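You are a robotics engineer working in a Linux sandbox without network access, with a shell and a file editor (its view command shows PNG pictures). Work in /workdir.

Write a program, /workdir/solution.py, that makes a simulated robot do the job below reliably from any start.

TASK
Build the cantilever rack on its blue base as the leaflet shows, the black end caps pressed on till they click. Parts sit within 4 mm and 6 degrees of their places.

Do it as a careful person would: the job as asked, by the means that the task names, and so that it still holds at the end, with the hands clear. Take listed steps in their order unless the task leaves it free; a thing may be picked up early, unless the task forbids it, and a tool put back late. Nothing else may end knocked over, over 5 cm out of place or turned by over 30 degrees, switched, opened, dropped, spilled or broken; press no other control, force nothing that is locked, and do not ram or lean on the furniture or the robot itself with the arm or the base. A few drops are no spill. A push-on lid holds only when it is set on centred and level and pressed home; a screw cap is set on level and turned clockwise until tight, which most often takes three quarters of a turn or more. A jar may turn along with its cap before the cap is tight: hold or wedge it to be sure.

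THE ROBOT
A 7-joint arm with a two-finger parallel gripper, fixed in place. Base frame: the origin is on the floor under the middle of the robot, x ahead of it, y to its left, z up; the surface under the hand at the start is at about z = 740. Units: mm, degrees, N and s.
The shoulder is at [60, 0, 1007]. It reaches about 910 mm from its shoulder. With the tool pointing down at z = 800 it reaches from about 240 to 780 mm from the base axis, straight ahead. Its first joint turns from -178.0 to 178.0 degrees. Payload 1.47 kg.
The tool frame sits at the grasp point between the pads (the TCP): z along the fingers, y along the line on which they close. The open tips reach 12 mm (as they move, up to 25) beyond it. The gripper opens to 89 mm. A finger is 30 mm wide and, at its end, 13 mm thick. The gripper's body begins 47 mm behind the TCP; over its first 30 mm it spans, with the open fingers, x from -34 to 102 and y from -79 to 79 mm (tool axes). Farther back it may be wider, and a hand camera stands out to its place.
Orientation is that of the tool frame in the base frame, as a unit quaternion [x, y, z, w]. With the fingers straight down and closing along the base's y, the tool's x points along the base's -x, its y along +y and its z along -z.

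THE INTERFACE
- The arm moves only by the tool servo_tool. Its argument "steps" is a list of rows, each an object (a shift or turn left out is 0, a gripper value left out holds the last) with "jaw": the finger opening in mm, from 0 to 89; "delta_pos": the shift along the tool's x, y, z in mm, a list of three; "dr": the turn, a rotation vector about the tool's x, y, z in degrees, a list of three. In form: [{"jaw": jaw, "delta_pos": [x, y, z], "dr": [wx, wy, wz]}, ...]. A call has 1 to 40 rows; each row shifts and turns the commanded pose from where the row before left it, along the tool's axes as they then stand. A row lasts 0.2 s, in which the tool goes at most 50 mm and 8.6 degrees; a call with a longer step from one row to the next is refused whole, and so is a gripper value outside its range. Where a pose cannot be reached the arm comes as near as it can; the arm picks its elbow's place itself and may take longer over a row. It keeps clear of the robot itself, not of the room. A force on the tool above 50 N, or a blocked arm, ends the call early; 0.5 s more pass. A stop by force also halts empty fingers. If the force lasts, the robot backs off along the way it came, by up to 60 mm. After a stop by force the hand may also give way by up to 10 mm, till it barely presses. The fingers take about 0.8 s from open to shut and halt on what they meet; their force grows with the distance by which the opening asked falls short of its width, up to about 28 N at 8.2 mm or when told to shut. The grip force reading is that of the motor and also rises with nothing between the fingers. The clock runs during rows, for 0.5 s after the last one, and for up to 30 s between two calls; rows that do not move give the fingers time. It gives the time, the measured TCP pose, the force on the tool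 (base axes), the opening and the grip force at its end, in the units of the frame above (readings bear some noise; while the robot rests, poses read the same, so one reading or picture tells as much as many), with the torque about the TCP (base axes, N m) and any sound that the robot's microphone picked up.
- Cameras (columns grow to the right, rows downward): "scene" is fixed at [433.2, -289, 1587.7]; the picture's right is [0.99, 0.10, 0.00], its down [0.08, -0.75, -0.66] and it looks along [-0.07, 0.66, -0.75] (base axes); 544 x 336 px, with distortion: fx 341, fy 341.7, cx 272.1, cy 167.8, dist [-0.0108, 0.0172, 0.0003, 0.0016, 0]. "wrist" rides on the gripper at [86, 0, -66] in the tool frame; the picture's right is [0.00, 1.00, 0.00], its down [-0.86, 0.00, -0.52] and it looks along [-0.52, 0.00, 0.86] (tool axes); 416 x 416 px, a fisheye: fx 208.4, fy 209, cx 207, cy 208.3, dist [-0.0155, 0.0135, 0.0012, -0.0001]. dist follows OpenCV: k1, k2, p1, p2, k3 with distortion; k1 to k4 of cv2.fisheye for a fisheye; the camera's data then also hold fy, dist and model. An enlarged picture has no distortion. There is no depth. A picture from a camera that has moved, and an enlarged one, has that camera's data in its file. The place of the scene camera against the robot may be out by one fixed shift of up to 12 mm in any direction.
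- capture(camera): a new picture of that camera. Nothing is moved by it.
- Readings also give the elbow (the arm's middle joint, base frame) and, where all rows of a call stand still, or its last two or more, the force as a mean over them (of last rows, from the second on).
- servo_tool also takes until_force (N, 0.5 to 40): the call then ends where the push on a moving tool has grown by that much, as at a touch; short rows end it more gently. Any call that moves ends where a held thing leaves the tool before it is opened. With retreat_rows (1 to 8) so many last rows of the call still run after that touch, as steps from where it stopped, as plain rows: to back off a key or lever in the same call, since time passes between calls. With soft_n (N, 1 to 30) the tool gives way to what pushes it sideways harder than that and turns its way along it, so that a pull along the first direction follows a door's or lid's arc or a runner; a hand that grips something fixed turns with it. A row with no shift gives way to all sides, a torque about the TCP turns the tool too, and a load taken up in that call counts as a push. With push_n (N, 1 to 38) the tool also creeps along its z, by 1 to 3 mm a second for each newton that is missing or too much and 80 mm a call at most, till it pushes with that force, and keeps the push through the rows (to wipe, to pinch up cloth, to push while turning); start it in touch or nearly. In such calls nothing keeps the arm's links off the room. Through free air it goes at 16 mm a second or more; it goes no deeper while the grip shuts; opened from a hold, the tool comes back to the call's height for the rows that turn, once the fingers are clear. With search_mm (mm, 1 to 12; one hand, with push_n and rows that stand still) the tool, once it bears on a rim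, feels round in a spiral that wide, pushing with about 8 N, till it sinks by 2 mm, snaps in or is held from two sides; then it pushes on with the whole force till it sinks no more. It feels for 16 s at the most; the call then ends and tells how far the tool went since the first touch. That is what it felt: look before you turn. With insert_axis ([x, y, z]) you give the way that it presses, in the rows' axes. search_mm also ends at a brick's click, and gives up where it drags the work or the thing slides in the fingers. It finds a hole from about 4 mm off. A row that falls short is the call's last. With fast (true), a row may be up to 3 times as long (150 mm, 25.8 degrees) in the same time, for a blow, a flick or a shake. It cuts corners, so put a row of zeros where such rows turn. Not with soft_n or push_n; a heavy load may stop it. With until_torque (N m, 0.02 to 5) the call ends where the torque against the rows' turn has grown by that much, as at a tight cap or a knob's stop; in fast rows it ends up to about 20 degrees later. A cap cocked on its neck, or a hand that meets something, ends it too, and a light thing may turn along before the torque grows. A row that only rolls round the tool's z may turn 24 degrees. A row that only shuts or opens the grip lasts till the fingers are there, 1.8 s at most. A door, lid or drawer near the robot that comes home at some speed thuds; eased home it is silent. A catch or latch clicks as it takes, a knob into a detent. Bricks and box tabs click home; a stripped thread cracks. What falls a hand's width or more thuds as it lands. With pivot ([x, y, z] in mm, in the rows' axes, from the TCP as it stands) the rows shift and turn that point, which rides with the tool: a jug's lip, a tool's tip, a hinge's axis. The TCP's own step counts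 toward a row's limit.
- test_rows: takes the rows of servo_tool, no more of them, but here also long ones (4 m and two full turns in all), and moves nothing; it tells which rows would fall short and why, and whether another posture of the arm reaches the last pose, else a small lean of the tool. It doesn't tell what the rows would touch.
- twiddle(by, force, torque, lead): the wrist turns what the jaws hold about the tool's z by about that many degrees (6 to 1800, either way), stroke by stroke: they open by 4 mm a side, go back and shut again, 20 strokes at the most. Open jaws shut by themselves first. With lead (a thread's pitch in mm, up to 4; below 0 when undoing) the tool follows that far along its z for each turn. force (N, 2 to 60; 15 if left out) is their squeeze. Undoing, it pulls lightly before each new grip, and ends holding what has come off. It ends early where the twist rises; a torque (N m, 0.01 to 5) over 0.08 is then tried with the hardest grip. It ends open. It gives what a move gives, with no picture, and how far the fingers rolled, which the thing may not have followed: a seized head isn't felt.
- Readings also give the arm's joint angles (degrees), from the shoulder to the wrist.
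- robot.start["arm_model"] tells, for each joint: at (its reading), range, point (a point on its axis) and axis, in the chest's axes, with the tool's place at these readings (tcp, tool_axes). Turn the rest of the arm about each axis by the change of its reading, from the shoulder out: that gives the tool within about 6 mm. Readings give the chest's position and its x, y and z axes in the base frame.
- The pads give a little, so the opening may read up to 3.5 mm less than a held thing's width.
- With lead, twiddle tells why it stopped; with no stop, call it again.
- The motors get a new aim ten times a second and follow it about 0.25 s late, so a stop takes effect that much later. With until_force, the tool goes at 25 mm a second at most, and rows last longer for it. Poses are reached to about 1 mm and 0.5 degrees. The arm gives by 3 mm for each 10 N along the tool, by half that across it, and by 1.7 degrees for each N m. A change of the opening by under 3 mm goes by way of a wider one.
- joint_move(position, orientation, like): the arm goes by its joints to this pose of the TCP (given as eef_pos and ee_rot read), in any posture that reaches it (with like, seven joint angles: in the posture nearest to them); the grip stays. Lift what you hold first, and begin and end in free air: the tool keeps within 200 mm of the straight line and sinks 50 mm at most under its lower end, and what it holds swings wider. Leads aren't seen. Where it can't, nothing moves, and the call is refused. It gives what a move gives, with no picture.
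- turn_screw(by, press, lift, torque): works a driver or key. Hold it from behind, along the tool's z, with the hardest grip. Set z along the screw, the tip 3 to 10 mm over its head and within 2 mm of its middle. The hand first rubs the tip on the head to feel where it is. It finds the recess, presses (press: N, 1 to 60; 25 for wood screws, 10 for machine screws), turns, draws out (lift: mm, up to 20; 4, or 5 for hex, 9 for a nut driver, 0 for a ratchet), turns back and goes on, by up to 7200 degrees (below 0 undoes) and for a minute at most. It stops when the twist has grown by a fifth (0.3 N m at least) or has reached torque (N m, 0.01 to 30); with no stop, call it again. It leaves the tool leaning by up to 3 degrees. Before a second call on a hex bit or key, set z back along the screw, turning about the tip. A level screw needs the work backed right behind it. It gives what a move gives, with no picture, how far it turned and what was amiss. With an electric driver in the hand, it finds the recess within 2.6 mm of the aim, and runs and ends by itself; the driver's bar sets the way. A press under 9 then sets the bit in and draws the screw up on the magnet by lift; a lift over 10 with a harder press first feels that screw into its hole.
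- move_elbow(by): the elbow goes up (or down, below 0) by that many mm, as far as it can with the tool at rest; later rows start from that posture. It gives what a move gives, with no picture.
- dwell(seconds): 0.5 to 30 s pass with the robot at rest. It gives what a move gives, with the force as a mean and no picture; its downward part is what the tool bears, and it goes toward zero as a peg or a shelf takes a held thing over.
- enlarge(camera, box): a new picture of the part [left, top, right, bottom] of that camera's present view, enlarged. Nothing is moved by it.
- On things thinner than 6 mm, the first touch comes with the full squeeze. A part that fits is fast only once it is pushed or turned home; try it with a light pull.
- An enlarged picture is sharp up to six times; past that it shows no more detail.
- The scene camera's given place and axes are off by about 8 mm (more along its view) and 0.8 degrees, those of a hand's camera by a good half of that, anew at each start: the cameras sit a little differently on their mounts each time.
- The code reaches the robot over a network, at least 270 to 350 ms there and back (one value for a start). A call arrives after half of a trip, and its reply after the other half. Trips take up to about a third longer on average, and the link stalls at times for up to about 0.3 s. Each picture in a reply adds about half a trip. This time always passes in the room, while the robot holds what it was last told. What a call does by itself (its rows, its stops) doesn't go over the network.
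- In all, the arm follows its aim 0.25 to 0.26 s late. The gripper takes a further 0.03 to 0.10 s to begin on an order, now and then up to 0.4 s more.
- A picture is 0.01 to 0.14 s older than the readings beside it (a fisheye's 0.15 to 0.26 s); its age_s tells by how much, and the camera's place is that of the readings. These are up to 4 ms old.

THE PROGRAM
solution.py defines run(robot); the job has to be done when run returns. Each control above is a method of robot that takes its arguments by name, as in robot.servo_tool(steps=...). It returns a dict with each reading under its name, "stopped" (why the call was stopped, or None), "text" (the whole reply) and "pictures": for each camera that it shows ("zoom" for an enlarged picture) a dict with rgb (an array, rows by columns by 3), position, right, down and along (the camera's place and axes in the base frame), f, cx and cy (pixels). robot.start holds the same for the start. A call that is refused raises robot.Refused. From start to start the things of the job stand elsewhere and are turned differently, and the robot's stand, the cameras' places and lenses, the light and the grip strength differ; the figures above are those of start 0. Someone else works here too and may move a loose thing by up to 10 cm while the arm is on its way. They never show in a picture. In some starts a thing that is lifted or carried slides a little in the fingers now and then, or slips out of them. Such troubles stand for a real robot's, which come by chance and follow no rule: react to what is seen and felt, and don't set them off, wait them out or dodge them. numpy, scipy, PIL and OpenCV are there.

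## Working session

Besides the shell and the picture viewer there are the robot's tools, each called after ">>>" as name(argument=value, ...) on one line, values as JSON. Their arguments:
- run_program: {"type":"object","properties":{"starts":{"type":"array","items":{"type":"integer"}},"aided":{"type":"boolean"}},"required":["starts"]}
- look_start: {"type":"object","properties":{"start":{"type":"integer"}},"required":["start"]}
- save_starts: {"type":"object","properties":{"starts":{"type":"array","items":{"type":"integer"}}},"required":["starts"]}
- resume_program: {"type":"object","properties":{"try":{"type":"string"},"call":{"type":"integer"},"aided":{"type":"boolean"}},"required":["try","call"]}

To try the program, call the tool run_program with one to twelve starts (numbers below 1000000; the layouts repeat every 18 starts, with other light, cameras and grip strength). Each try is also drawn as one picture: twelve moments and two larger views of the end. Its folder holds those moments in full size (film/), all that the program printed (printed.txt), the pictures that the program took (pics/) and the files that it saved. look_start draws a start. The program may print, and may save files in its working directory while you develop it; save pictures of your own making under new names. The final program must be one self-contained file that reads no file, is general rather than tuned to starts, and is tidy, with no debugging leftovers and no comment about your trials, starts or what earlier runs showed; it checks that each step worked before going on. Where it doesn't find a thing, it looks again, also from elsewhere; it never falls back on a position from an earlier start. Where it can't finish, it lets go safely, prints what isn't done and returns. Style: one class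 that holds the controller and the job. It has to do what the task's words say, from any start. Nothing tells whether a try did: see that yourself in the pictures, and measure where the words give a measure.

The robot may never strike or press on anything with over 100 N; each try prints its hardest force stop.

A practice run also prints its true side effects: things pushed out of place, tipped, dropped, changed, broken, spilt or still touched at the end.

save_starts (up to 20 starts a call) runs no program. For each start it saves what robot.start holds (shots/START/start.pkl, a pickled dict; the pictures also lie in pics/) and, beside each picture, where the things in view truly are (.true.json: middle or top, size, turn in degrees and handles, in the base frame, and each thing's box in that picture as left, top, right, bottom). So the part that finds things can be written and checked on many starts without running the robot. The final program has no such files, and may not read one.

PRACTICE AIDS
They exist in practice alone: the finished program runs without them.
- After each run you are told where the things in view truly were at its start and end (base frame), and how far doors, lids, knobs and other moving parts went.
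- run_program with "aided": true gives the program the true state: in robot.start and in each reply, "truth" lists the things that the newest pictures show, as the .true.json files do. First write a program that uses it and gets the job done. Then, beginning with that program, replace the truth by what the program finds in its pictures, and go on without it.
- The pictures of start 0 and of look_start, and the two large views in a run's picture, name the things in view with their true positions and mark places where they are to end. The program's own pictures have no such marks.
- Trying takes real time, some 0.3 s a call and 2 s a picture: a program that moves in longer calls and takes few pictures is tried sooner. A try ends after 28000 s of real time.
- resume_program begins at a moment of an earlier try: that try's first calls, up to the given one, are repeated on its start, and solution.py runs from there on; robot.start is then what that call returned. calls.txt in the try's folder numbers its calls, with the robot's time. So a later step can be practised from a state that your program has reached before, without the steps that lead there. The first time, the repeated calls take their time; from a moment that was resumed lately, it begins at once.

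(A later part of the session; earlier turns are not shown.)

>>> run_program(starts=[301,551,310,311,312,314,315,316,317,318,322,320], aided=true)

```text
start 301: the program ran to its end; ended at 1890 s after 1122 calls; force stops 0; side effects: cant post on the floor; picture: runs/037_start301/film.png
truly, at the start (base frame, mm): blue rack base middle [277.0, 412.0, 771.0], turned -1.0 degrees; blue upright middle [557.0, 466.0, 860.0], turned 159.0 degrees; blue upright middle [665.0, 439.0, 860.0], turned -164.0 degrees; orange arm middle [-104.0, 425.0, 755.0], turned 92.0 degrees; yellow stop pin middle [678.0, 288.0, 759.0], turned 169.0 degrees; orange arm middle [-52.0, 311.0, 759.0], turned 107.0 degrees; yellow stop pin middle [447.0, 661.0, 759.0], turned -71.0 degrees; orange arm middle [59.0, 310.0, 755.0], turned 78.0 degrees; yellow stop pin middle [309.0, 294.0, 759.0], turned 41.0 degrees; orange arm middle [12.0, 548.0, 762.0], turned -161.0 degrees; yellow stop pin middle [532.0, 313.0, 759.0], turned -90.0 degrees; orange arm middle [-129.0, 527.0, 750.0], turned 174.0 degrees; yellow stop pin middle [609.0, 394.0, 759.0], turned -126.0 degrees; orange arm middle [102.0, 533.0, 762.0], turned 140.0 degrees; yellow stop pin middle [366.0, 288.0, 759.0], turned -92.0 degrees; green back tie middle [271.0, 534.0, 762.0], turned -1.0 degrees
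truly, at the end (base frame, mm): blue rack base middle [277.0, 412.0, 771.0], turned -1.0 degrees; blue upright middle [188.0, 464.0, 882.0], turned -1.0 degrees; blue upright middle [406.0, 69.0, 12.0], turned -120.0 degrees; orange arm middle [-104.0, 425.0, 755.0], turned 92.0 degrees; yellow stop pin middle [678.0, 288.0, 759.0], turned 169.0 degrees; orange arm middle [-52.0, 311.0, 759.0], turned 107.0 degrees; yellow stop pin middle [447.0, 661.0, 759.0], turned -71.0 degrees; orange arm middle [59.0, 310.0, 755.0], turned 78.0 degrees; yellow stop pin middle [309.0, 294.0, 759.0], turned 41.0 degrees; orange arm middle [12.0, 548.0, 762.0], turned -161.0 degrees; yellow stop pin middle [559.0, 252.0, 747.0], turned -157.0 degrees; orange arm middle [-129.0, 527.0, 750.0], turned 174.0 degrees; yellow stop pin middle [609.0, 394.0, 759.0], turned -126.0 degrees; orange arm middle [102.0, 533.0, 762.0], turned 140.0 degrees; yellow stop pin middle [366.0, 288.0, 759.0], turned -92.0 degrees; green back tie middle [271.0, 534.0, 762.0], turned -1.0 degrees
Not done. Still to be fitted: upright, tie, tie, arm, arm, pin, pin, arm, arm, pin, pin, arm, arm, pin, pin, cap, cap.
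352 real 1997 cpu 368

start 551: the program ran to its end; ended at 2052 s after 1250 calls; force stops 0; side effects: none; picture: runs/037_start551/film.png
truly, at the start (base frame, mm): blue rack base middle [350.0, -270.0, 771.0], turned -90.0 degrees; blue upright middle [447.0, -416.0, 860.0], turned -9.0 degrees; blue upright middle [661.0, -377.0, 764.0], turned 179.0 degrees; orange arm middle [498.0, -138.0, 760.0], turned -72.0 degrees; yellow stop pin middle [236.0, -619.0, 759.0], turned -164.0 degrees; orange arm middle [217.0, -136.0, 750.0], turned -8.0 degrees; yellow stop pin middle [475.0, -658.0, 759.0], turned -12.0 degrees; orange arm middle [281.0, -87.0, 759.0], turned 71.0 degrees; yellow stop pin middle [239.0, -653.0, 759.0], turned -21.0 degrees; orange arm middle [470.0, 51.0, 770.0], turned 51.0 degrees; yellow stop pin middle [495.0, -418.0, 759.0], turned -163.0 degrees; orange arm middle [356.0, 96.0, 750.0], turned -87.0 degrees; yellow stop pin middle [239.0, -358.0, 759.0], turned 144.0 degrees; orange arm middle [516.0, -90.0, 771.0], turned -99.0 degrees; yellow stop pin middle [412.0, -573.0, 759.0], turned -170.0 degrees; green back tie middle [478.0, -269.0, 762.0], turned -95.0 degrees
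truly, at the end (base frame, mm): blue rack base middle [343.0, -265.0, 771.0], turned -86.0 degrees; blue upright middle [385.0, -171.0, 882.0], turned -86.0 degrees; blue upright middle [398.0, -351.0, 882.0], turned -86.0 degrees; orange arm middle [336.0, -355.0, 954.0], turned -86.0 degrees; yellow stop pin middle [285.0, -179.0, 823.0], turned 159.0 degrees; orange arm middle [337.0, -356.0, 876.0], turned -86.0 degrees; yellow stop pin middle [284.0, -178.0, 979.0], turned 178.0 degrees; orange arm middle [323.0, -176.0, 954.0], turned -86.0 degrees; yellow stop pin middle [298.0, -358.0, 823.0], turned -41.0 degrees; orange arm middle [338.0, -356.0, 798.0], turned -86.0 degrees; yellow stop pin middle [284.0, -179.0, 901.0], turned -146.0 degrees; orange arm middle [323.0, -176.0, 876.0], turned -86.0 degrees; yellow stop pin middle [297.0, -359.0, 979.0], turned 164.0 degrees; orange arm middle [324.0, -176.0, 798.0], turned -86.0 degrees; yellow stop pin middle [298.0, -359.0, 901.0], turned 146.0 degrees; green back tie middle [411.0, -259.0, 917.0], turned -86.0 degrees
The rack is built.
308 real 2154 cpu 150

start 310: the program ran to its end; ended at 2369 s after 1352 calls; force stops 0; side effects: none; picture: runs/037_start310/film.png
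truly, at the start (base frame, mm): blue rack base middle [245.0, 393.0, 771.0], turned -11.0 degrees; blue upright middle [683.0, 520.0, 860.0], turned 31.0 degrees; blue upright middle [517.0, 502.0, 878.0], turned -161.0 degrees; orange arm middle [-59.0, 323.0, 755.0], turned 99.0 degrees; yellow stop pin middle [455.0, 469.0, 759.0], turned 1.0 degrees; orange arm middle [15.0, 476.0, 765.0], turned 5.0 degrees; yellow stop pin middle [487.0, 296.0, 759.0], turned 9.0 degrees; orange arm middle [-20.0, 585.0, 755.0], turned -106.0 degrees; yellow stop pin middle [400.0, 526.0, 759.0], turned -33.0 degrees; orange arm middle [-119.0, 392.0, 750.0], turned 103.0 degrees; yellow stop pin middle [646.0, 412.0, 759.0], turned 142.0 degrees; orange arm middle [-104.0, 471.0, 750.0], turned 45.0 degrees; yellow stop pin middle [571.0, 311.0, 759.0], turned 17.0 degrees; orange arm middle [92.0, 604.0, 763.0], turned 102.0 degrees; yellow stop pin middle [397.0, 287.0, 759.0], turned -52.0 degrees; green back tie middle [412.0, 665.0, 747.0], turned -90.0 degrees
truly, at the end (base frame, mm): blue rack base middle [245.0, 393.0, 771.0], turned -11.0 degrees; blue upright middle [343.0, 425.0, 882.0], turned -11.0 degrees; blue upright middle [165.0, 458.0, 882.0], turned -11.0 degrees; orange arm middle [331.0, 365.0, 798.0], turned -11.0 degrees; yellow stop pin middle [323.0, 325.0, 901.0], turned -34.0 degrees; orange arm middle [153.0, 397.0, 954.0], turned -11.0 degrees; yellow stop pin middle [324.0, 324.0, 979.0], turned -99.0 degrees; orange arm middle [154.0, 397.0, 876.0], turned -11.0 degrees; yellow stop pin middle [146.0, 359.0, 901.0], turned -27.0 degrees; orange arm middle [154.0, 398.0, 798.0], turned -11.0 degrees; yellow stop pin middle [146.0, 358.0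, 979.0], turned -127.0 degrees; orange arm middle [331.0, 364.0, 876.0], turned -11.0 degrees; yellow stop pin middle [146.0, 360.0, 823.0], turned 165.0 degrees; orange arm middle [331.0, 363.0, 954.0], turned -11.0 degrees; yellow stop pin middle [324.0, 326.0, 823.0], turned -71.0 degrees; green back tie middle [258.0, 461.0, 917.0], turned -11.0 degrees
Not done. Still to be fitted: cap.
353 real 2443 cpu 342

start 311: the program ran to its end; ended at 1514 s after 828 calls; force stops 0; side effects: none; picture: runs/037_start311/film.png
truly, at the start (base frame, mm): blue rack base middle [336.0, 367.0, 771.0], turned -91.0 degrees; blue upright middle [428.0, 635.0, 860.0], turned 1.0 degrees; blue upright middle [749.0, 502.0, 860.0], turned 69.0 degrees; orange arm middle [-74.0, 309.0, 758.0], turned -7.0 degrees; yellow stop pin middle [472.0, 675.0, 759.0], turned 102.0 degrees; orange arm middle [-12.0, 581.0, 750.0], turned 3.0 degrees; yellow stop pin middle [779.0, 344.0, 759.0], turned -98.0 degrees; orange arm middle [177.0, 540.0, 750.0], turned -2.0 degrees; yellow stop pin middle [439.0, 527.0, 759.0], turned -67.0 degrees; orange arm middle [-138.0, 383.0, 750.0], turned 84.0 degrees; yellow stop pin middle [477.0, 336.0, 759.0], turned -120.0 degrees; orange arm middle [40.0, 498.0, 774.0], turned -7.0 degrees; yellow stop pin middle [460.0, 414.0, 759.0], turned 92.0 degrees; orange arm middle [-54.0, 490.0, 758.0], turned -90.0 degrees; yellow stop pin middle [691.0, 291.0, 759.0], turned 162.0 degrees; green back tie middle [309.0, 516.0, 762.0], turned 3.0 degrees
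truly, at the end (base frame, mm): blue rack base middle [336.0, 367.0, 771.0], turned -91.0 degrees; blue upright middle [386.0, 457.0, 882.0], turned -91.0 degrees; blue upright middle [384.0, 277.0, 882.0], turned -91.0 degrees; orange arm middle [324.0, 457.0, 954.0], turned -91.0 degrees; yellow stop pin middle [284.0, 278.0, 823.0], turned 135.0 degrees; orange arm middle [324.0, 458.0, 876.0], turned -91.0 degrees; yellow stop pin middle [283.0, 278.0, 901.0], turned 156.0 degrees; orange arm middle [323.0, 277.0, 798.0], turned -91.0 degrees; yellow stop pin middle [285.0, 458.0, 901.0], turned 154.0 degrees; orange arm middle [323.0, 278.0, 876.0], turned -91.0 degrees; yellow stop pin middle [283.0, 278.0, 979.0], turned -115.0 degrees; orange arm middle [325.0, 457.0, 798.0], turned -91.0 degrees; yellow stop pin middle [284.0, 457.0, 979.0], turned 2.0 degrees; orange arm middle [322.0, 277.0, 954.0], turned -91.0 degrees; yellow stop pin middle [286.0, 458.0, 823.0], turned 107.0 degrees; green back tie middle [405.0, 367.0, 917.0], turned -91.0 degrees
The rack is built.
182 real 1788 cpu 148

start 312: the program ran to its end; ended at 2356 s after 1425 calls; force stops 0; side effects: none; picture: runs/037_start312/film.png
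truly, at the start (base frame, mm): blue rack base middle [337.0, 273.0, 771.0], turned -42.0 degrees; blue upright middle [427.0, 393.0, 780.0], turned -139.0 degrees; blue upright middle [540.0, 163.0, 860.0], turned 49.0 degrees; orange arm middle [32.0, 513.0, 750.0], turned -176.0 degrees; yellow stop pin middle [703.0, 77.0, 759.0], turned 42.0 degrees; orange arm middle [267.0, 422.0, 753.0], turned 145.0 degrees; yellow stop pin middle [547.0, -27.0, 759.0], turned 43.0 degrees; orange arm middle [203.0, 425.0, 774.0], turned -43.0 degrees; yellow stop pin middle [467.0, 317.0, 759.0], turned 39.0 degrees; orange arm middle [172.0, 679.0, 750.0], turned -4.0 degrees; yellow stop pin middle [432.0, 123.0, 765.0], turned -27.0 degrees; orange arm middle [182.0, 509.0, 773.0], turned -40.0 degrees; yellow stop pin middle [311.0, 143.0, 759.0], turned 28.0 degrees; orange arm middle [154.0, 352.0, 751.0], turned 65.0 degrees; yellow stop pin middle [627.0, 612.0, 747.0], turned -78.0 degrees; green back tie middle [637.0, 371.0, 747.0], turned -40.0 degrees
truly, at the end (base frame, mm): blue rack base middle [337.0, 273.0, 771.0], turned -42.0 degrees; blue upright middle [436.0, 249.0, 882.0], turned -42.0 degrees; blue upright middle [302.0, 370.0, 882.0], turned -42.0 degrees; orange arm middle [395.0, 203.0, 876.0], turned -42.0 degrees; yellow stop pin middle [234.0, 295.0, 901.0], turned 99.0 degrees; orange arm middle [260.0, 324.0, 954.0], turned -42.0 degrees; yellow stop pin middle [235.0, 295.0, 823.0], turned -3.0 degrees; orange arm middle [262.0, 324.0, 798.0], turned -42.0 degrees; yellow stop pin middle [369.0, 174.0, 901.0], turned 83.0 degrees; orange arm middle [261.0, 324.0, 876.0], turned -42.0 degrees; yellow stop pin middle [369.0, 174.0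, 823.0], turned -16.0 degrees; orange arm middle [396.0, 204.0, 798.0], turned -42.0 degrees; yellow stop pin middle [234.0, 294.0, 979.0], turned -117.0 degrees; orange arm middle [394.0, 203.0, 954.0], turned -42.0 degrees; yellow stop pin middle [368.0, 173.0, 979.0], turned -178.0 degrees; green back tie middle [383.0, 324.0, 917.0], turned -42.0 degrees
Not done. Still to be fitted: cap.
376 real 2466 cpu 204

start 314: the program ran to its end; ended at 2214 s after 1123 calls; force stops 0; side effects: none; picture: runs/037_start314/film.png
truly, at the start (base frame, mm): blue rack base middle [507.0, 226.0, 771.0], turned -87.0 degrees; blue upright middle [547.0, -153.0, 860.0], turned 35.0 degrees; blue upright middle [611.0, 192.0, 765.0], turned 159.0 degrees; orange arm middle [562.0, 548.0, 765.0], turned -95.0 degrees; yellow stop pin middle [394.0, 262.0, 759.0], turned -116.0 degrees; orange arm middle [467.0, 645.0, 755.0], turned -81.0 degrees; yellow stop pin middle [612.0, -193.0, 759.0], turned -78.0 degrees; orange arm middle [409.0, 491.0, 759.0], turned 98.0 degrees; yellow stop pin middle [406.0, 91.0, 759.0], turned -84.0 degrees; orange arm middle [689.0, 598.0, 750.0], turned 2.0 degrees; yellow stop pin middle [537.0, 344.0, 747.0], turned 101.0 degrees; orange arm middle [577.0, 476.0, 774.0], turned -112.0 degrees; yellow stop pin middle [731.0, -64.0, 759.0], turned 84.0 degrees; orange arm middle [555.0, 379.0, 754.0], turned 89.0 degrees; yellow stop pin middle [395.0, 227.0, 759.0], turned 81.0 degrees; green back tie middle [788.0, 129.0, 747.0], turned -104.0 degrees
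truly, at the end (base frame, mm): blue rack base middle [507.0, 220.0, 771.0], turned -86.0 degrees; blue upright middle [550.0, 314.0, 882.0], turned -85.0 degrees; blue upright middle [794.0, -169.0, 752.0], turned 134.0 degrees; orange arm middle [562.0, 548.0, 765.0], turned -95.0 degrees; yellow stop pin middle [394.0, 262.0, 759.0], turned -116.0 degrees; orange arm middle [467.0, 645.0, 755.0], turned -81.0 degrees; yellow stop pin middle [612.0, -193.0, 759.0], turned -78.0 degrees; orange arm middle [409.0, 491.0, 759.0], turned 97.0 degrees; yellow stop pin middle [406.0, 91.0, 759.0], turned -84.0 degrees; orange arm middle [613.0, -275.0, 750.0], turned 144.0 degrees; yellow stop pin middle [431.0, -167.0, 747.0], turned 35.0 degrees; orange arm middle [577.0, 476.0, 774.0], turned -112.0 degrees; yellow stop pin middle [731.0, -64.0, 759.0], turned 84.0 degrees; orange arm middle [468.0, -258.0, 750.0], turned 168.0 degrees; yellow stop pin middle [395.0, 227.0, 759.0], turned 81.0 degrees; green back tie middle [788.0, 129.0, 747.0], turned -104.0 degrees
Not done. Still to be fitted: upright, tie, tie, arm, arm, pin, pin, arm, arm, pin, pin, arm, arm, pin, pin, cap, cap.
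309 real 2683 cpu 932

start 315: the program ran to its end; ended at 2362 s after 1322 calls; force stops 0; side effects: none; picture: runs/037_start315/film.png
truly, at the start (base frame, mm): blue rack base middle [312.0, 279.0, 771.0], turned 44.0 degrees; blue upright middle [420.0, 190.0, 860.0], turned 157.0 degrees; blue upright middle [752.0, 353.0, 763.0], turned 137.0 degrees; orange arm middle [112.0, 417.0, 755.0], turned 136.0 degrees; yellow stop pin middle [584.0, 57.0, 759.0], turned 31.0 degrees; orange arm middle [231.0, 487.0, 755.0], turned -132.0 degrees; yellow stop pin middle [510.0, -29.0, 759.0], turned 83.0 degrees; orange arm middle [199.0, 354.0, 750.0], turned 111.0 degrees; yellow stop pin middle [648.0, 24.0, 759.0], turned -143.0 degrees; orange arm middle [223.0, 706.0, 750.0], turned 22.0 degrees; yellow stop pin middle [534.0, 271.0, 759.0], turned 150.0 degrees; orange arm middle [172.0, 603.0, 759.0], turned 131.0 degrees; yellow stop pin middle [681.0, 53.0, 759.0], turned 10.0 degrees; orange arm middle [292.0, 551.0, 759.0], turned 148.0 degrees; yellow stop pin middle [328.0, 445.0, 759.0], turned -126.0 degrees; green back tie middle [431.0, 403.0, 762.0], turned -45.0 degrees
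truly, at the end (base frame, mm): blue rack base middle [312.0, 279.0, 771.0], turned 44.0 degrees; blue upright middle [343.0, 377.0, 882.0], turned 44.0 degrees; blue upright middle [213.0, 252.0, 882.0], turned 44.0 degrees; orange arm middle [385.0, 333.0, 798.0], turned 44.0 degrees; yellow stop pin middle [283.0, 180.0, 823.0], turned 103.0 degrees; orange arm middle [255.0, 209.0, 798.0], turned 44.0 degrees; yellow stop pin middle [413.0, 304.0, 901.0], turned 125.0 degrees; orange arm middle [386.0, 332.0, 876.0], turned 44.0 degrees; yellow stop pin middle [414.0, 303.0, 979.0], turned -152.0 degrees; orange arm middle [387.0, 332.0, 954.0], turned 44.0 degrees; orange arm middle [256.0, 208.0, 876.0], turned 44.0 degrees; yellow stop pin middle [283.0, 178.0, 979.0], turned 25.0 degrees; orange arm middle [256.0, 207.0, 954.0], turned 44.0 degrees; yellow stop pin middle [283.0, 179.0, 901.0], turned -141.0 degrees; green back tie middle [265.0, 329.0, 917.0], turned 44.0 degrees; green back tie middle [264.0, 330.0, 817.0], turned 44.0 degrees
The rack is built.
300 real 2430 cpu 179

start 316: the program ran to its end; ended at 1252 s after 714 calls; force stops 0; side effects: none; picture: runs/037_start316/film.png
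truly, at the start (base frame, mm): blue rack base middle [403.0, 304.0, 771.0], turned -45.0 degrees; blue upright middle [656.0, 102.0, 860.0], turned 112.0 degrees; blue upright middle [693.0, 396.0, 860.0], turned 97.0 degrees; orange arm middle [119.0, 461.0, 770.0], turned 152.0 degrees; yellow stop pin middle [731.0, 38.0, 759.0], turned -105.0 degrees; orange arm middle [137.0, 601.0, 750.0], turned 53.0 degrees; yellow stop pin middle [703.0, 11.0, 759.0], turned 6.0 degrees; orange arm middle [242.0, 436.0, 759.0], turned 147.0 degrees; yellow stop pin middle [318.0, 212.0, 759.0], turned -103.0 degrees; orange arm middle [289.0, 625.0, 770.0], turned -7.0 degrees; yellow stop pin middle [474.0, 76.0, 759.0], turned 82.0 degrees; orange arm middle [632.0, 481.0, 750.0], turned 11.0 degrees; yellow stop pin middle [441.0, 125.0, 759.0], turned 162.0 degrees; orange arm middle [53.0, 541.0, 750.0], turned -129.0 degrees; yellow stop pin middle [396.0, 137.0, 759.0], turned -84.0 degrees; green back tie middle [479.0, 409.0, 762.0], turned -50.0 degrees
truly, at the end (base frame, mm): blue rack base middle [403.0, 304.0, 771.0], turned -45.0 degrees; blue upright middle [374.0, 402.0, 882.0], turned -45.0 degrees; blue upright middle [501.0, 275.0, 882.0], turned -45.0 degrees; orange arm middle [458.0, 232.0, 798.0], turned -45.0 degrees; yellow stop pin middle [431.0, 204.0, 823.0], turned -159.0 degrees; orange arm middle [330.0, 359.0, 876.0], turned -45.0 degrees; yellow stop pin middle [303.0, 331.0, 823.0], turned -41.0 degrees; orange arm middle [330.0, 358.0, 954.0], turned -45.0 degrees; yellow stop pin middle [302.0, 330.0, 979.0], turned 136.0 degrees; orange arm middle [331.0, 359.0, 798.0], turned -45.0 degrees; yellow stop pin middle [303.0, 331.0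, 901.0], turned 76.0 degrees; orange arm middle [457.0, 231.0, 954.0], turned -45.0 degrees; yellow stop pin middle [430.0, 203.0, 901.0], turned 31.0 degrees; orange arm middle [458.0, 231.0, 876.0], turned -45.0 degrees; yellow stop pin middle [429.0, 203.0, 979.0], turned 162.0 degrees; green back tie middle [452.0, 353.0, 917.0], turned -45.0 degrees
The rack is built.
153 real 1437 cpu 111

start 317: the program ran to its end; ended at 1390 s after 785 calls; force stops 0; side effects: none; picture: runs/037_start317/film.png
truly, at the start (base frame, mm): blue rack base middle [350.0, -270.0, 771.0], turned -90.0 degrees; blue upright middle [447.0, -416.0, 860.0], turned -9.0 degrees; blue upright middle [661.0, -377.0, 764.0], turned 179.0 degrees; orange arm middle [498.0, -138.0, 760.0], turned -72.0 degrees; yellow stop pin middle [236.0, -619.0, 759.0], turned -164.0 degrees; orange arm middle [217.0, -136.0, 750.0], turned -8.0 degrees; yellow stop pin middle [475.0, -658.0, 759.0], turned -12.0 degrees; orange arm middle [281.0, -87.0, 759.0], turned 71.0 degrees; yellow stop pin middle [239.0, -653.0, 759.0], turned -21.0 degrees; orange arm middle [470.0, 51.0, 770.0], turned 51.0 degrees; yellow stop pin middle [495.0, -418.0, 759.0], turned -163.0 degrees; orange arm middle [356.0, 96.0, 750.0], turned -87.0 degrees; yellow stop pin middle [239.0, -358.0, 759.0], turned 144.0 degrees; orange arm middle [516.0, -90.0, 771.0], turned -99.0 degrees; yellow stop pin middle [412.0, -573.0, 759.0], turned -170.0 degrees; green back tie middle [478.0, -269.0, 762.0], turned -95.0 degrees
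truly, at the end (base frame, mm): blue rack base middle [350.0, -270.0, 771.0], turned -90.0 degrees; blue upright middle [399.0, -180.0, 882.0], turned -90.0 degrees; blue upright middle [399.0, -360.0, 882.0], turned -90.0 degrees; orange arm middle [336.0, -360.0, 954.0], turned -90.0 degrees; yellow stop pin middle [299.0, -360.0, 823.0], turned 118.0 degrees; orange arm middle [337.0, -360.0, 876.0], turned -90.0 degrees; yellow stop pin middle [297.0, -181.0, 979.0], turned -147.0 degrees; orange arm middle [336.0, -180.0, 954.0], turned -90.0 degrees; yellow stop pin middle [298.0, -361.0, 901.0], turned -2.0 degrees; orange arm middle [338.0, -360.0, 798.0], turned -90.0 degrees; yellow stop pin middle [297.0, -180.0, 901.0], turned -150.0 degrees; orange arm middle [337.0, -180.0, 876.0], turned -90.0 degrees; yellow stop pin middle [297.0, -361.0, 979.0], turned 159.0 degrees; orange arm middle [338.0, -180.0, 798.0], turned -90.0 degrees; yellow stop pin middle [299.0, -179.0, 823.0], turned -105.0 degrees; green back tie middle [419.0, -270.0, 917.0], turned -90.0 degrees
The rack is built.
165 real 1502 cpu 89

start 318: the program ran to its end; ended at 1566 s after 825 calls; force stops 0; side effects: none; picture: runs/037_start318/film.png
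truly, at the start (base frame, mm): blue rack base middle [199.0, 375.0, 771.0], turned 3.0 degrees; blue upright middle [389.0, 578.0, 878.0], turned 77.0 degrees; blue upright middle [565.0, 540.0, 860.0], turned -73.0 degrees; orange arm middle [-120.0, 305.0, 756.0], turned 92.0 degrees; yellow stop pin middle [428.0, 324.0, 759.0], turned -28.0 degrees; orange arm middle [0.0, 298.0, 750.0], turned 99.0 degrees; yellow stop pin middle [379.0, 286.0, 759.0], turned 128.0 degrees; orange arm middle [-147.0, 538.0, 758.0], turned -90.0 degrees; yellow stop pin middle [537.0, 434.0, 759.0], turned -103.0 degrees; orange arm middle [-195.0, 423.0, 750.0], turned -7.0 degrees; yellow stop pin middle [362.0, 646.0, 759.0], turned 2.0 degrees; orange arm middle [-75.0, 529.0, 774.0], turned 0.0 degrees; yellow stop pin middle [503.0, 449.0, 759.0], turned -65.0 degrees; orange arm middle [47.0, 436.0, 750.0], turned 16.0 degrees; yellow stop pin middle [132.0, 255.0, 759.0], turned -56.0 degrees; green back tie middle [158.0, 559.0, 762.0], turned 166.0 degrees
truly, at the end (base frame, mm): blue rack base middle [199.0, 375.0, 771.0], turned 3.0 degrees; blue upright middle [107.0, 420.0, 882.0], turned 3.0 degrees; blue upright middle [287.0, 428.0, 882.0], turned 3.0 degrees; orange arm middle [290.0, 365.0, 954.0], turned 3.0 degrees; yellow stop pin middle [111.0, 319.0, 901.0], turned -51.0 degrees; orange arm middle [110.0, 359.0, 798.0], turned 3.0 degrees; yellow stop pin middle [292.0, 328.0, 823.0], turned -131.0 degrees; orange arm middle [109.0, 358.0, 876.0], turned 3.0 degrees; yellow stop pin middle [112.0, 320.0, 823.0], turned 24.0 degrees; orange arm middle [110.0, 357.0, 954.0], turned 3.0 degrees; yellow stop pin middle [292.0, 326.0, 979.0], turned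 -88.0 degrees; orange arm middle [290.0, 367.0, 798.0], turned 3.0 degrees; yellow stop pin middle [292.0, 327.0, 901.0], turned 86.0 degrees; orange arm middle [290.0, 366.0, 876.0], turned 3.0 degrees; yellow stop pin middle [112.0, 318.0, 979.0], turned -53.0 degrees; green back tie middle [196.0, 445.0, 817.0], turned 3.0 degrees
The rack is built.
171 real 1791 cpu 175

start 322: the program ran to its end; ended at 1812 s after 959 calls; force stops 0; side effects: none; picture: runs/037_start322/film.png
truly, at the start (base frame, mm): blue rack base middle [163.0, 414.0, 771.0], turned -2.0 degrees; blue upright middle [398.0, 671.0, 860.0], turned -146.0 degrees; blue upright middle [613.0, 455.0, 763.0], turned -86.0 degrees; orange arm middle [-202.0, 351.0, 750.0], turned -169.0 degrees; yellow stop pin middle [545.0, 512.0, 759.0], turned 71.0 degrees; orange arm middle [-119.0, 419.0, 759.0], turned 12.0 degrees; yellow stop pin middle [546.0, 399.0, 759.0], turned -163.0 degrees; orange arm middle [3.0, 428.0, 759.0], turned -142.0 degrees; yellow stop pin middle [397.0, 307.0, 759.0], turned -158.0 degrees; orange arm middle [-132.0, 506.0, 774.0], turned -143.0 degrees; yellow stop pin middle [622.0, 392.0, 759.0], turned -90.0 degrees; orange arm middle [-8.0, 274.0, 761.0], turned 96.0 degrees; yellow stop pin middle [582.0, 273.0, 759.0], turned -77.0 degrees; orange arm middle [-207.0, 582.0, 750.0], turned 8.0 degrees; yellow stop pin middle [409.0, 472.0, 759.0], turned -94.0 degrees; green back tie middle [182.0, 541.0, 762.0], turned 1.0 degrees
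truly, at the end (base frame, mm): blue rack base middle [163.0, 414.0, 771.0], turned -2.0 degrees; blue upright middle [75.0, 465.0, 882.0], turned -2.0 degrees; blue upright middle [255.0, 460.0, 882.0], turned -2.0 degrees; orange arm middle [253.0, 398.0, 876.0], turned -2.0 degrees; yellow stop pin middle [72.0, 363.0, 979.0], turned -154.0 degrees; orange arm middle [253.0, 398.0, 954.0], turned -2.0 degrees; yellow stop pin middle [72.0, 364.0, 901.0], turned -49.0 degrees; orange arm middle [73.0, 403.0, 954.0], turned -2.0 degrees; yellow stop pin middle [251.0, 359.0, 901.0], turned -14.0 degrees; orange arm middle [253.0, 399.0, 798.0], turned -2.0 degrees; yellow stop pin middle [251.0, 358.0, 979.0], turned -76.0 degrees; orange arm middle [73.0, 404.0, 876.0], turned -2.0 degrees; yellow stop pin middle [251.0, 360.0, 823.0], turned -5.0 degrees; orange arm middle [73.0, 404.0, 798.0], turned -2.0 degrees; yellow stop pin middle [71.0, 365.0, 823.0], turned -34.0 degrees; green back tie middle [165.0, 484.0, 817.0], turned -2.0 degrees
The rack is built.
194 real 2042 cpu 158

start 320: the program ran to its end; ended at 1416 s after 791 calls; force stops 0; side effects: none; picture: runs/037_start320/film.png
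truly, at the start (base frame, mm): blue rack base middle [332.0, 305.0, 771.0], turned -44.0 degrees; blue upright middle [545.0, 24.0, 860.0], turned 130.0 degrees; blue upright middle [503.0, -52.0, 860.0], turned 133.0 degrees; orange arm middle [152.0, 504.0, 774.0], turned -179.0 degrees; yellow stop pin middle [494.0, 242.0, 759.0], turned -50.0 degrees; orange arm middle [243.0, 232.0, 750.0], turned 44.0 degrees; yellow stop pin middle [673.0, 106.0, 759.0], turned 100.0 degrees; orange arm middle [276.0, 461.0, 755.0], turned 117.0 degrees; yellow stop pin middle [647.0, 463.0, 759.0], turned -18.0 degrees; orange arm middle [207.0, 605.0, 774.0], turned -44.0 degrees; yellow stop pin middle [750.0, 375.0, 759.0], turned -28.0 degrees; orange arm middle [124.0, 658.0, 750.0], turned 106.0 degrees; yellow stop pin middle [420.0, 36.0, 759.0], turned 5.0 degrees; orange arm middle [50.0, 450.0, 759.0], turned 1.0 degrees; yellow stop pin middle [346.0, 117.0, 759.0], turned -37.0 degrees; green back tie middle [462.0, 390.0, 762.0], turned -29.0 degrees
truly, at the end (base frame, mm): blue rack base middle [332.0, 305.0, 771.0], turned -44.0 degrees; blue upright middle [302.0, 403.0, 882.0], turned -44.0 degrees; blue upright middle [430.0, 277.0, 882.0], turned -44.0 degrees; orange arm middle [388.0, 234.0, 798.0], turned -44.0 degrees; yellow stop pin middle [230.0, 330.0, 979.0], turned 110.0 degrees; orange arm middle [386.0, 233.0, 954.0], turned -44.0 degrees; yellow stop pin middle [232.0, 331.0, 823.0], turned 29.0 degrees; orange arm middle [387.0, 233.0, 876.0], turned -44.0 degrees; yellow stop pin middle [359.0, 205.0, 901.0], turned 42.0 degrees; orange arm middle [259.0, 359.0, 798.0], turned -44.0 degrees; yellow stop pin middle [359.0, 204.0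, 979.0], turned 48.0 degrees; orange arm middle [259.0, 359.0, 876.0], turned -44.0 degrees; yellow stop pin middle [360.0, 206.0, 823.0], turned -133.0 degrees; orange arm middle [258.0, 358.0, 954.0], turned -44.0 degrees; yellow stop pin middle [231.0, 331.0, 901.0], turned -175.0 degrees; green back tie middle [380.0, 354.0, 917.0], turned -44.0 degrees
The rack is built.
168 real 1602 cpu 118
```

```bash
cd /workdir/dev; cat lg.sh lr.sh; ./lg.sh 037_start301 "." 150 | head -70
```

```text
#!/bin/bash
# lg.sh run pattern [width]
for d in /workdir/runs/$1*; do echo "== ${d##*/}"; grep -hE "$2" $d/log.txt | sed 's/  */ /g; s/\[ /[/g; s/ \]/]/g; s/\. / /g; s/\.\]/]/g' | cut -c1-${3:-150}; done
#!/bin/bash
# lr.sh run from to [width]
awk -v a=$2 -v b=$3 '$1>=a && $1<=b' /workdir/runs/$1*/log.txt | sed 's/  */ /g; s/\[ /[/g; s/ \]/]/g; s/\. / /g; s/\.\]/]/g' | cut -c1-${4:-170}
== 037_start301
115 178s mount [1.3 -4.8 -4.2 0 0.1 0.1] T[-0.7 0.5 0.5] tilt 0/0
124 270s search [606 396 760] ['pin']
133 285s search [534 312 753] ['pin']
142 298s search [816 228 916] ['pin']
151 312s search [330 270 996] ['pin']
151 312s stock ['pin'] [('cap', array([580., 294., 750]), ''), ('cap', array([683., 504., 749]), '')]
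258 458s search [528 312 753] ['pin']
267 469s search [606 390 753] ['pin']
276 479s search [882 234 767] ['pin']
285 491s search [480 504 760] ['pin']
294 543s search [-246 366 996] ['pin']
294 543s stock ['pin'] [('cap', array([580., 294., 750]), ''), ('cap', array([683., 504., 749]), '')]
294 548s errand tie [334.3 668.7 747.6]
294 548s plan tie 5.1 [334 669 748] [0 21 13] [-0 -1 0] [68 66 -0 48 -0 66 -56] 
302 558s confirm tie [0.1 -0.4 0.2 -0.3 -0.1 -0.1] 0.93 [1 1] T?
304 561s trim 1 [0.5 -0.5 0.1] [0.2 0.1 0.2]
305 562s took [-0.7 0.1 -0.1 0.2 0.1 0.2] 0.0 20.2
306 563s STUCK the fingers shut at 0 mm on the tie
315 575s search [334.2 668.5 747.2] ['pin']
315 589s errand tie [361.8 742.4 748]
315 591s plan tie 8.9 [362 742 748] [26 25 13] [-0.5 -0.9 0] [61 72 -0 42 32 55 -79] 
322 603s confirm tie [0.4 -0.4 0.3 -0.3 0.1 -0.2] 0.96 [1 1] T?
326 607s trim 3 [0.1 -0 0.4] [0 0.1 -0]
327 608s took [0.1 0.1 -0.4 0 0.1 -0] 15.3 27.7
331 615s grip tie [-0.9 -0.2 -0.6 0.6] 0.63 0.65 0.93 T?
335 625s grip tie SLID [-0.1 -0 2.6 -3.6] 0.46 0.70 0.87 T?
338 629s grip tie [0.5 0.1 0.1 -0.2] 0.68 0.69 0.87 T?
340 634s down [0.4 0.9 -0.8 0 -0.2 -0] [-0.3 -0.1 -0.5]
342 637s plan upright 4.9 [556 467 860] [0 17 45] [-0 -0.5 -0.9] [40 26 0 102 30 28 128] 
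351 647s confirm upright [-0.4 0.3 0 0 0 0.2] 0.77 [1 0.8] T[-0.4 0.5 0.4] tilt 0/0
353 650s trim 1 [-0.1 0.3 0.2] [-0.1 0 -0.1]
354 651s took [-0.3 0.2 -0 -0.1 0 -0.1] 24.8 27.4
358 660s grip upright [0.7 0.1 -0.1 -0.1] 0.55 0.58 0.79 T[-0 0.5 -0.6] tilt 0/0 G[8 -0 48]
358 660s plan upright 0.3 [188 465 882] [0 17 45] [-0 -0.5 -0.9] [78 33 0 77 -5 100 -10] 
363 673s grip upright [0.7 -0 -0.8 0] 0.44 0.48 0.73 T[-0.4 -0.6 0.1] tilt 0/0 G[8 1 48]
363 673s bearer base [-0.3 0.2 -0.1 0 0 -0.1] 0.69 T[-1 0.7 0.4] tilt 0/0
367 679s trim 3 [1.5 -1.1 -0] [-0.3 -0.2 0.2]
368 683s in [0.3 0 -0.5 0.2 0.3 0] [0.4 -0.6 -2.3] stopped in row 14: 
372 689s seated upright [0.2 -0.2 -0.2 0 -0 -0.1] 0.8 [0.9] T[-0.5 0.9 0.2] tilt 0/0
372 690s plan upright 10.3 [665 440 860] [0 6 19] [-0 -0.7 -0.7] [24 62 0 47 48 71 82] 
380 700s confirm upright [0.4 -0.2 -0.1 -0 0 1.4] 0.75 [1 0.9] T[-0.9 0.7 0.2] tilt 0/0
383 703s trim 2 [0.3 0.4 -0.5] [0.1 -0.1 0]
384 704s took [0.2 -0.4 0.6 0.1 -0.1 0] 24.8 27.6
388 711s grip upright [1.5 0.2 -1.1 -1] 0.48 0.54 0.78 T[0 0.4 0.1] tilt 0/0 G[10 -0 18]
388 711s plan down 7.6 [498 390 860] [-0 6 20] [0 -0.7 -0.7] [26 37 -0 87 44 77 55] 
391 717s grip upright [1 -0.3 -0.7 -0.5] 0.51 0.53 0.59 T[-0.6 0.2 0.1] tilt 0/0 G[11 -0 18]
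393 721s down [-0.2 -0.1 22.5 0.1 -0.2 0.1] [-0.5 0.3 -3.7]
395 724s plan upright 4.0 [498 390 860] [-0 -20 19] [0 0.7 -0.7] [59 38 0 86 -44 78 -55] 
404 734s confirm upright [0.1 -1.6 3.2 0 0 90.4] 0.32 [0.4 0.5] T[-2.1 1.3 -18.8] tilt 0/0
405 735s ODD {'heard': 'thud'}
413 747s search [498.1 390.2 860] ['upright', 'pin']
517 930s search [-330 810 781] ['upright', 'pin']
528 944s search [606 396 753] ['upright', 'pin']
537 953s holder pin holder 0.27 0.27 False [1.1 0.1]
537 954s search [552 252 746] ['upright', 'pin']
546 963s search [576 510 746] ['upright', 'pin']
555 973s search [504 378 781] ['upright', 'pin']
555 973s stock ['upright', 'pin'] [('cap', array([580., 294., 750]), ''), ('cap', array([683., 504., 749]), '')]
658 1151s search [-330 810 781] ['upright', 'pin']
668 1165s search [894 258 746] ['upright', 'pin']
677 1177s holder pin holder 0.1 0.1 False [-0.5 0.5]
677 1180s search [678 288 760] ['upright', 'pin']
686 1194s search [606 396 760] ['upright', 'pin']
695 1205s holder pin holder 0.27 0.27 False [2.5 0.1]
695 1206s search [558 258 753] ['upright', 'pin']
695 1206s stock ['upright', 'pin'] [('cap', array([683., 504., 750]), ''), ('cap', array([580., 294., 750]), '')]
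797 1414s search [-330 810 781] ['upright', 'pin']
807 1430s holder pin holder 0.19 0.19 False [0.6 0.3]
807 1431s search [678 288 753] ['upright', 'pin']
```

```bash
cd /workdir/dev; cat show.py; python3 show.py 037_start301:118,121,127,130,399,403
```

```text
from t6 import *
def show(items,fn='/tmp/m.png',cols=3,size=520):
    ims=[];lab=[]
    for r,calls in items:
        P,L=pickle.load(open(glob.glob(f'/workdir/runs/*{r}/data.pkl')[-1],'rb')); b=RackBuilder(Fake())
        for c in calls:
            p=min(P,key=lambda p:abs(p['call']-c)); q=p if 'things' in p else P[-2]; b.greys=[q['grey']]; v=b.make_view(p,p['gap']); b.mount=q['mount']; setworld(b,q)
            ims.append(overlay(b,v,p['rgb'],1.5)); lab.append('%s %d'%(r,p['call']))
    mont(ims,min(cols,len(ims)),fn,size,lab)
if __name__=='__main__':
    show([(a.split(':')[0],list(map(int,a.split(':')[1].split(',')))) for a in sys.argv[1:]])
```

View /tmp/m.png

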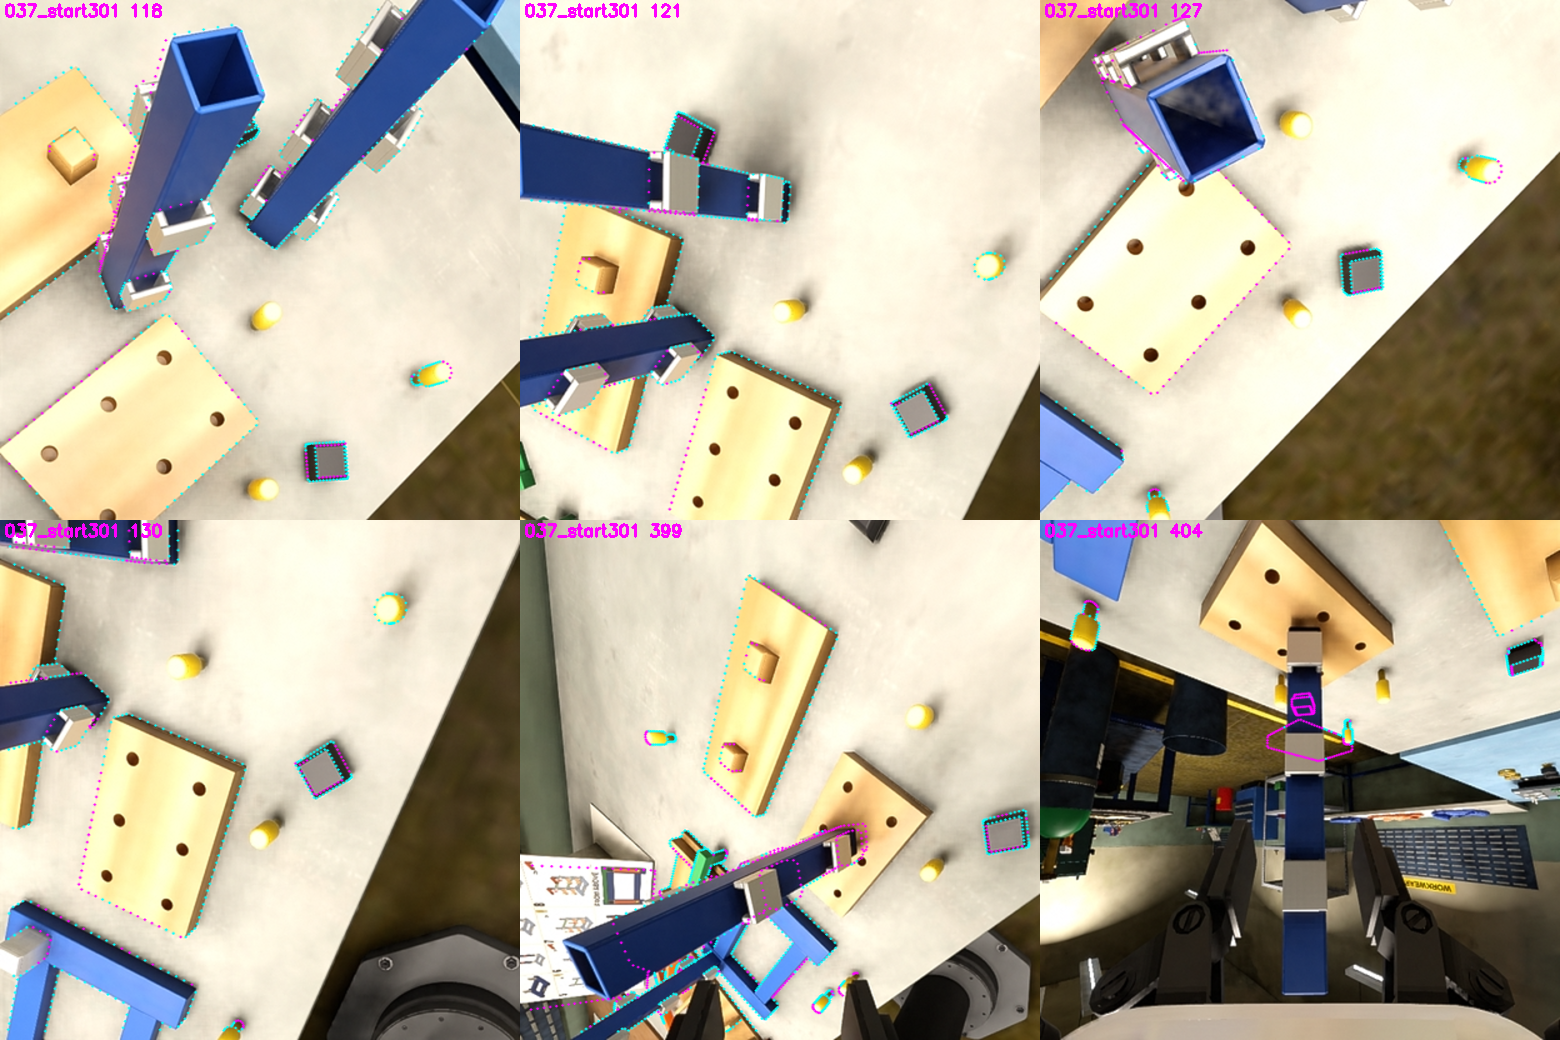

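```bash
cd /workdir/dev; ./lg.sh 037_start310 "STUCK|ODD|REFUSED|search|errand|UNSEAT|examine|inspect|SLID|END|shoved|stock|cap" 130 | head -90
```

```text
== 037_start310
113 307s stock [] [('cap', array([414., 471., 750]), ''), ('cap', array([615., 341., 750]), '')]
239 597s grip tie SLID [1.4 -0 -0.8 -4.5] 0.43 0.79 0.75 T[0.3 0.6 -0.9] tilt 90/90 G[54 12 26]
261 633s REFUSED 261 joint_move it found no way there; nothing moved [68 34 0 64 15 85 -103]
263 636s REFUSED 263 joint_move it found no way there; nothing moved [68 34 0 64 15 85 -103]
268 648s grip tie SLID [20.5 -0.1 6.1 -1.2] 0.50 0.55 0.89 T[0.8 -0.3 1.3] tilt 1/0 G[14 0 42]
575 1142s grip arm SLID [-5 -0.1 4.2 -1.8] 0.35 0.81 0.95 T[-0 0.4 0.6] tilt 92/92 G[8 -1 8]
650 1275s examine pin [0.8 -0.9 -1 1 0 8.7] 0.67 True T[-0.1 -0.2 0.6] tilt 1/1
675 1316s plan cap 2.3 [615 341 750] [0 0 24] [0 0 -1] [32 48 -0 78 0 53 -39] 
683 1323s confirm cap [-0.4 -0 0.4 0.1 -0.2 -0.1] 0.61 [0.9 1] 
690 1336s grip cap [-0.4 -0 -1.3 1.2] 0.78 0.81 0.55 
690 1336s plan cap 0.5 [342 424 1005] [-0 -0 24] [0 0 -1] [56 5 0 100 -0 74 67] 
691 1340s ODD {'heard': 'thud'}
691 1340s STUCK the cap slipped out of the fingers
700 1353s search [242.1 573.7 1059.1] []
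700 1353s errand cap [358.9 815.7 749.4]
700 1365s plan cap 10.6 [414 471 750] [4 0 23] [-0.5 0 -0.9] [44 52 -0 73 24 75 -137] 
708 1385s confirm cap [0.4 -0.1 0.6 -0 -0.1 -0.1] 0.65 [0.9 0.9] 
716 1400s grip cap [1.5 -0.3 -0.3 -0.5] 0.65 0.71 0.61 
721 1414s grip cap [-1.8 -0.5 1 2.6] 0.66 0.75 0.57 
725 1424s plan cap 3.2 [-131 427 750] [0 0 24] [0 0 -1] [74 24 40 128 -27 36 19] 
732 1430s confirm cap [-0.8 -1.8 0.5 0.2 -0.1 -0.4] 0.66 [0.9 1] 
732 1430s plan cap 5.4 [-131 425 750] [0 0 24] [0 0 -1] [55 36 60 127 -47 44 -147] 
739 1437s confirm cap [0.1 0.8 0 -0.1 0 1.4] 0.4 [0.9 1] 
746 1447s grip cap [-0.7 -0.2 -0.7 2.3] 0.72 0.78 0.15 
746 1447s plan cap 0.3 [164 457 1005] [0 0 25] [-0 0 -1] [77 -2 0 109 -0 72 -92] 
750 1455s grip cap [-0.2 -0.2 -1.6 4.1] 0.73 0.77 0.56 
753 1463s ODD {'heard': 'snap'}
757 1469s seated cap [0.4 0.4 0.2 -0.1 0.2 0] 0.68 [0.9] 
856 1646s stock [] [('cap', array([164., 457., 1005]), ''), ('cap', array([359., 817., 749]), '')]
856 1646s errand cap [359.3 816.9 748.8]
956 1818s stock [] [('cap', array([164., 457., 1005]), ''), ('cap', array([359., 817., 749]), '')]
956 1818s errand cap [359 817.3 748.8]
1054 2017s stock [] [('cap', array([164., 457., 1005]), ''), ('cap', array([359., 817., 749]), '')]
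1054 2018s errand cap [359.5 816.7 748.9]
1154 2170s stock [] [('cap', array([164., 457., 1005]), ''), ('cap', array([359., 817., 749]), '')]
1154 2170s errand cap [359.1 817.3 748.8]
1252 2296s stock [] [('cap', array([164., 457., 1005]), ''), ('cap', array([359., 817., 749]), '')]
1252 2296s errand cap [359.4 816.6 749]
1349 2422s stock [] [('cap', array([164., 457., 1005]), ''), ('cap', array([359., 817., 749]), '')]
1349 2423s errand cap [359.5 816.7 748.9]
1349 2436s END ['cap']
```

```bash
cd /workdir/dev; ./lg.sh 037_start312 "STUCK|ODD|REFUSED|search|errand|UNSEAT|examine|inspect|SLID|END|shoved|stock|cap" 130 | head -100
```

```text
== 037_start312
107 270s stock [] [('cap', array([672., 21., 750]), ''), ('cap', array([630., 55., 750]), '')]
107 293s errand pin [433.1 123.7 779.5]
125 327s search [433.1 123.7 779.5] []
125 338s errand pin [628.6 612.2 748.2]
158 411s search [612.8 -53.4 747.1] []
158 412s errand pin [467.7 317.1 759.9]
190 492s search [89.8 594.7 759] []
199 505s search [427.1 393 779.7] []
199 509s errand pin [432.6 123.1 764.6]
217 532s search [432.6 123.1 764.6] []
217 537s errand pin [432.4 123.9 764.9]
293 714s STUCK the upright did not go home
402 900s grip arm SLID [-2.2 0.2 2.2 -1.9] 0.53 0.78 0.86 T[-2.2 0.4 0.7] tilt 1/1 G[-24 -0 32]
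489 1050s grip arm SLID [0.5 0 3 -1.7] 0.48 0.90 0.75 T[-1 0.1 0.5] tilt 1/1 G[12 0 36]
605 1362s grip arm SLID [-0.4 0.2 4.5 5.6] 0.47 0.62 0.53 T[1 -0.4 -1.4] tilt 5/5 G[-16 1 33]
706 1550s examine pin [0.5 -0.8 -1.4 0.9 0.1 2.3] 0.65 True T[0.5 0.2 0.3] tilt 1/1
732 1606s plan cap 2.3 [630 55 750] [0 0 24] [0 0 -1] [6 34 0 103 -0 43 -64] 
739 1615s confirm cap [-0.3 0.7 0.4 -0.1 -0 0] 0.54 [0.9 1] 
746 1629s grip cap [3.2 0.1 -0.1 -10] 0.75 0.79 0.62 
746 1629s plan cap 0.4 [302 370 1005] [-1 1 24] [0 -0 -1] [57 -7 0 115 -0 72 99] 
747 1635s ODD {'heard': 'thud'}
747 1635s STUCK the cap slipped out of the fingers
756 1649s search [392.2 483.1 1006.6] ['cap']
852 1785s stock [] [('cap', array([672., 21., 750]), ''), ('cap', array([797., 501., 752]), '')]
852 1785s errand cap [797 500.8 752.3]
852 1792s plan cap 2.3 [672 21 750] [0 0 24] [0 0 -1] [2 41 0 92 -0 47 -137] 
861 1813s confirm cap [-0.1 0.3 0.2 -0.1 -0 -0.6] 0.72 [0.9 1] 
868 1831s grip cap [-0.6 0.1 -1.7 3.3] 0.79 0.84 0.78 
871 1838s grip cap [-0.8 0.1 -1.3 2.6] 0.79 0.84 0.59 
875 1850s plan cap 2.3 [595 53 750] [0 0 24] [0 0 -1] [6 29 0 113 0 39 60] 
882 1859s confirm cap [0.3 0.6 0.9 -0.2 0 1.2] 0.59 [0.9 0.9] 
888 1872s grip cap [0 0.2 -0.9 2] 0.84 0.86 0.73 
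888 1873s plan cap 0.2 [436 249 1005] [-1 -0 25] [0 0 -1] [34 -6 0 113 -0 72 -105] 
892 1886s grip cap [-0.3 0 -0.1 -0.1] 0.80 0.83 0.66 
895 1893s ODD {'heard': 'snap'}
899 1899s seated cap [-1 -0.1 -0.4 -0 -0.3 0.1] 0.73 [0.9] 
996 2023s stock [] [('cap', array([437., 248., 1005]), ''), ('cap', array([797., 501., 752]), '')]
996 2024s errand cap [797.1 500.7 752.3]
1103 2152s search [798 498 746] []
1103 2152s stock [] [('cap', array([437., 248., 1005]), ''), ('cap', array([797., 500., 752]), '')]
1103 2153s errand cap [796.8 500.5 752.4]
1209 2264s search [798 498 746] []
1209 2264s stock [] [('cap', array([437., 248., 1005]), ''), ('cap', array([797., 501., 752]), '')]
1209 2264s errand cap [796.8 500.5 752.5]
1315 2364s search [798 498 746] []
1315 2364s stock [] [('cap', array([437., 248., 1005]), ''), ('cap', array([797., 501., 752]), '')]
1315 2365s errand cap [796.6 500.7 752.4]
1422 2451s search [798 498 746] []
1422 2451s stock [] [('cap', array([437., 248., 1005]), ''), ('cap', array([797., 501., 752]), '')]
1422 2452s errand cap [796.9 500.8 752.5]
1422 2461s END ['cap']
```

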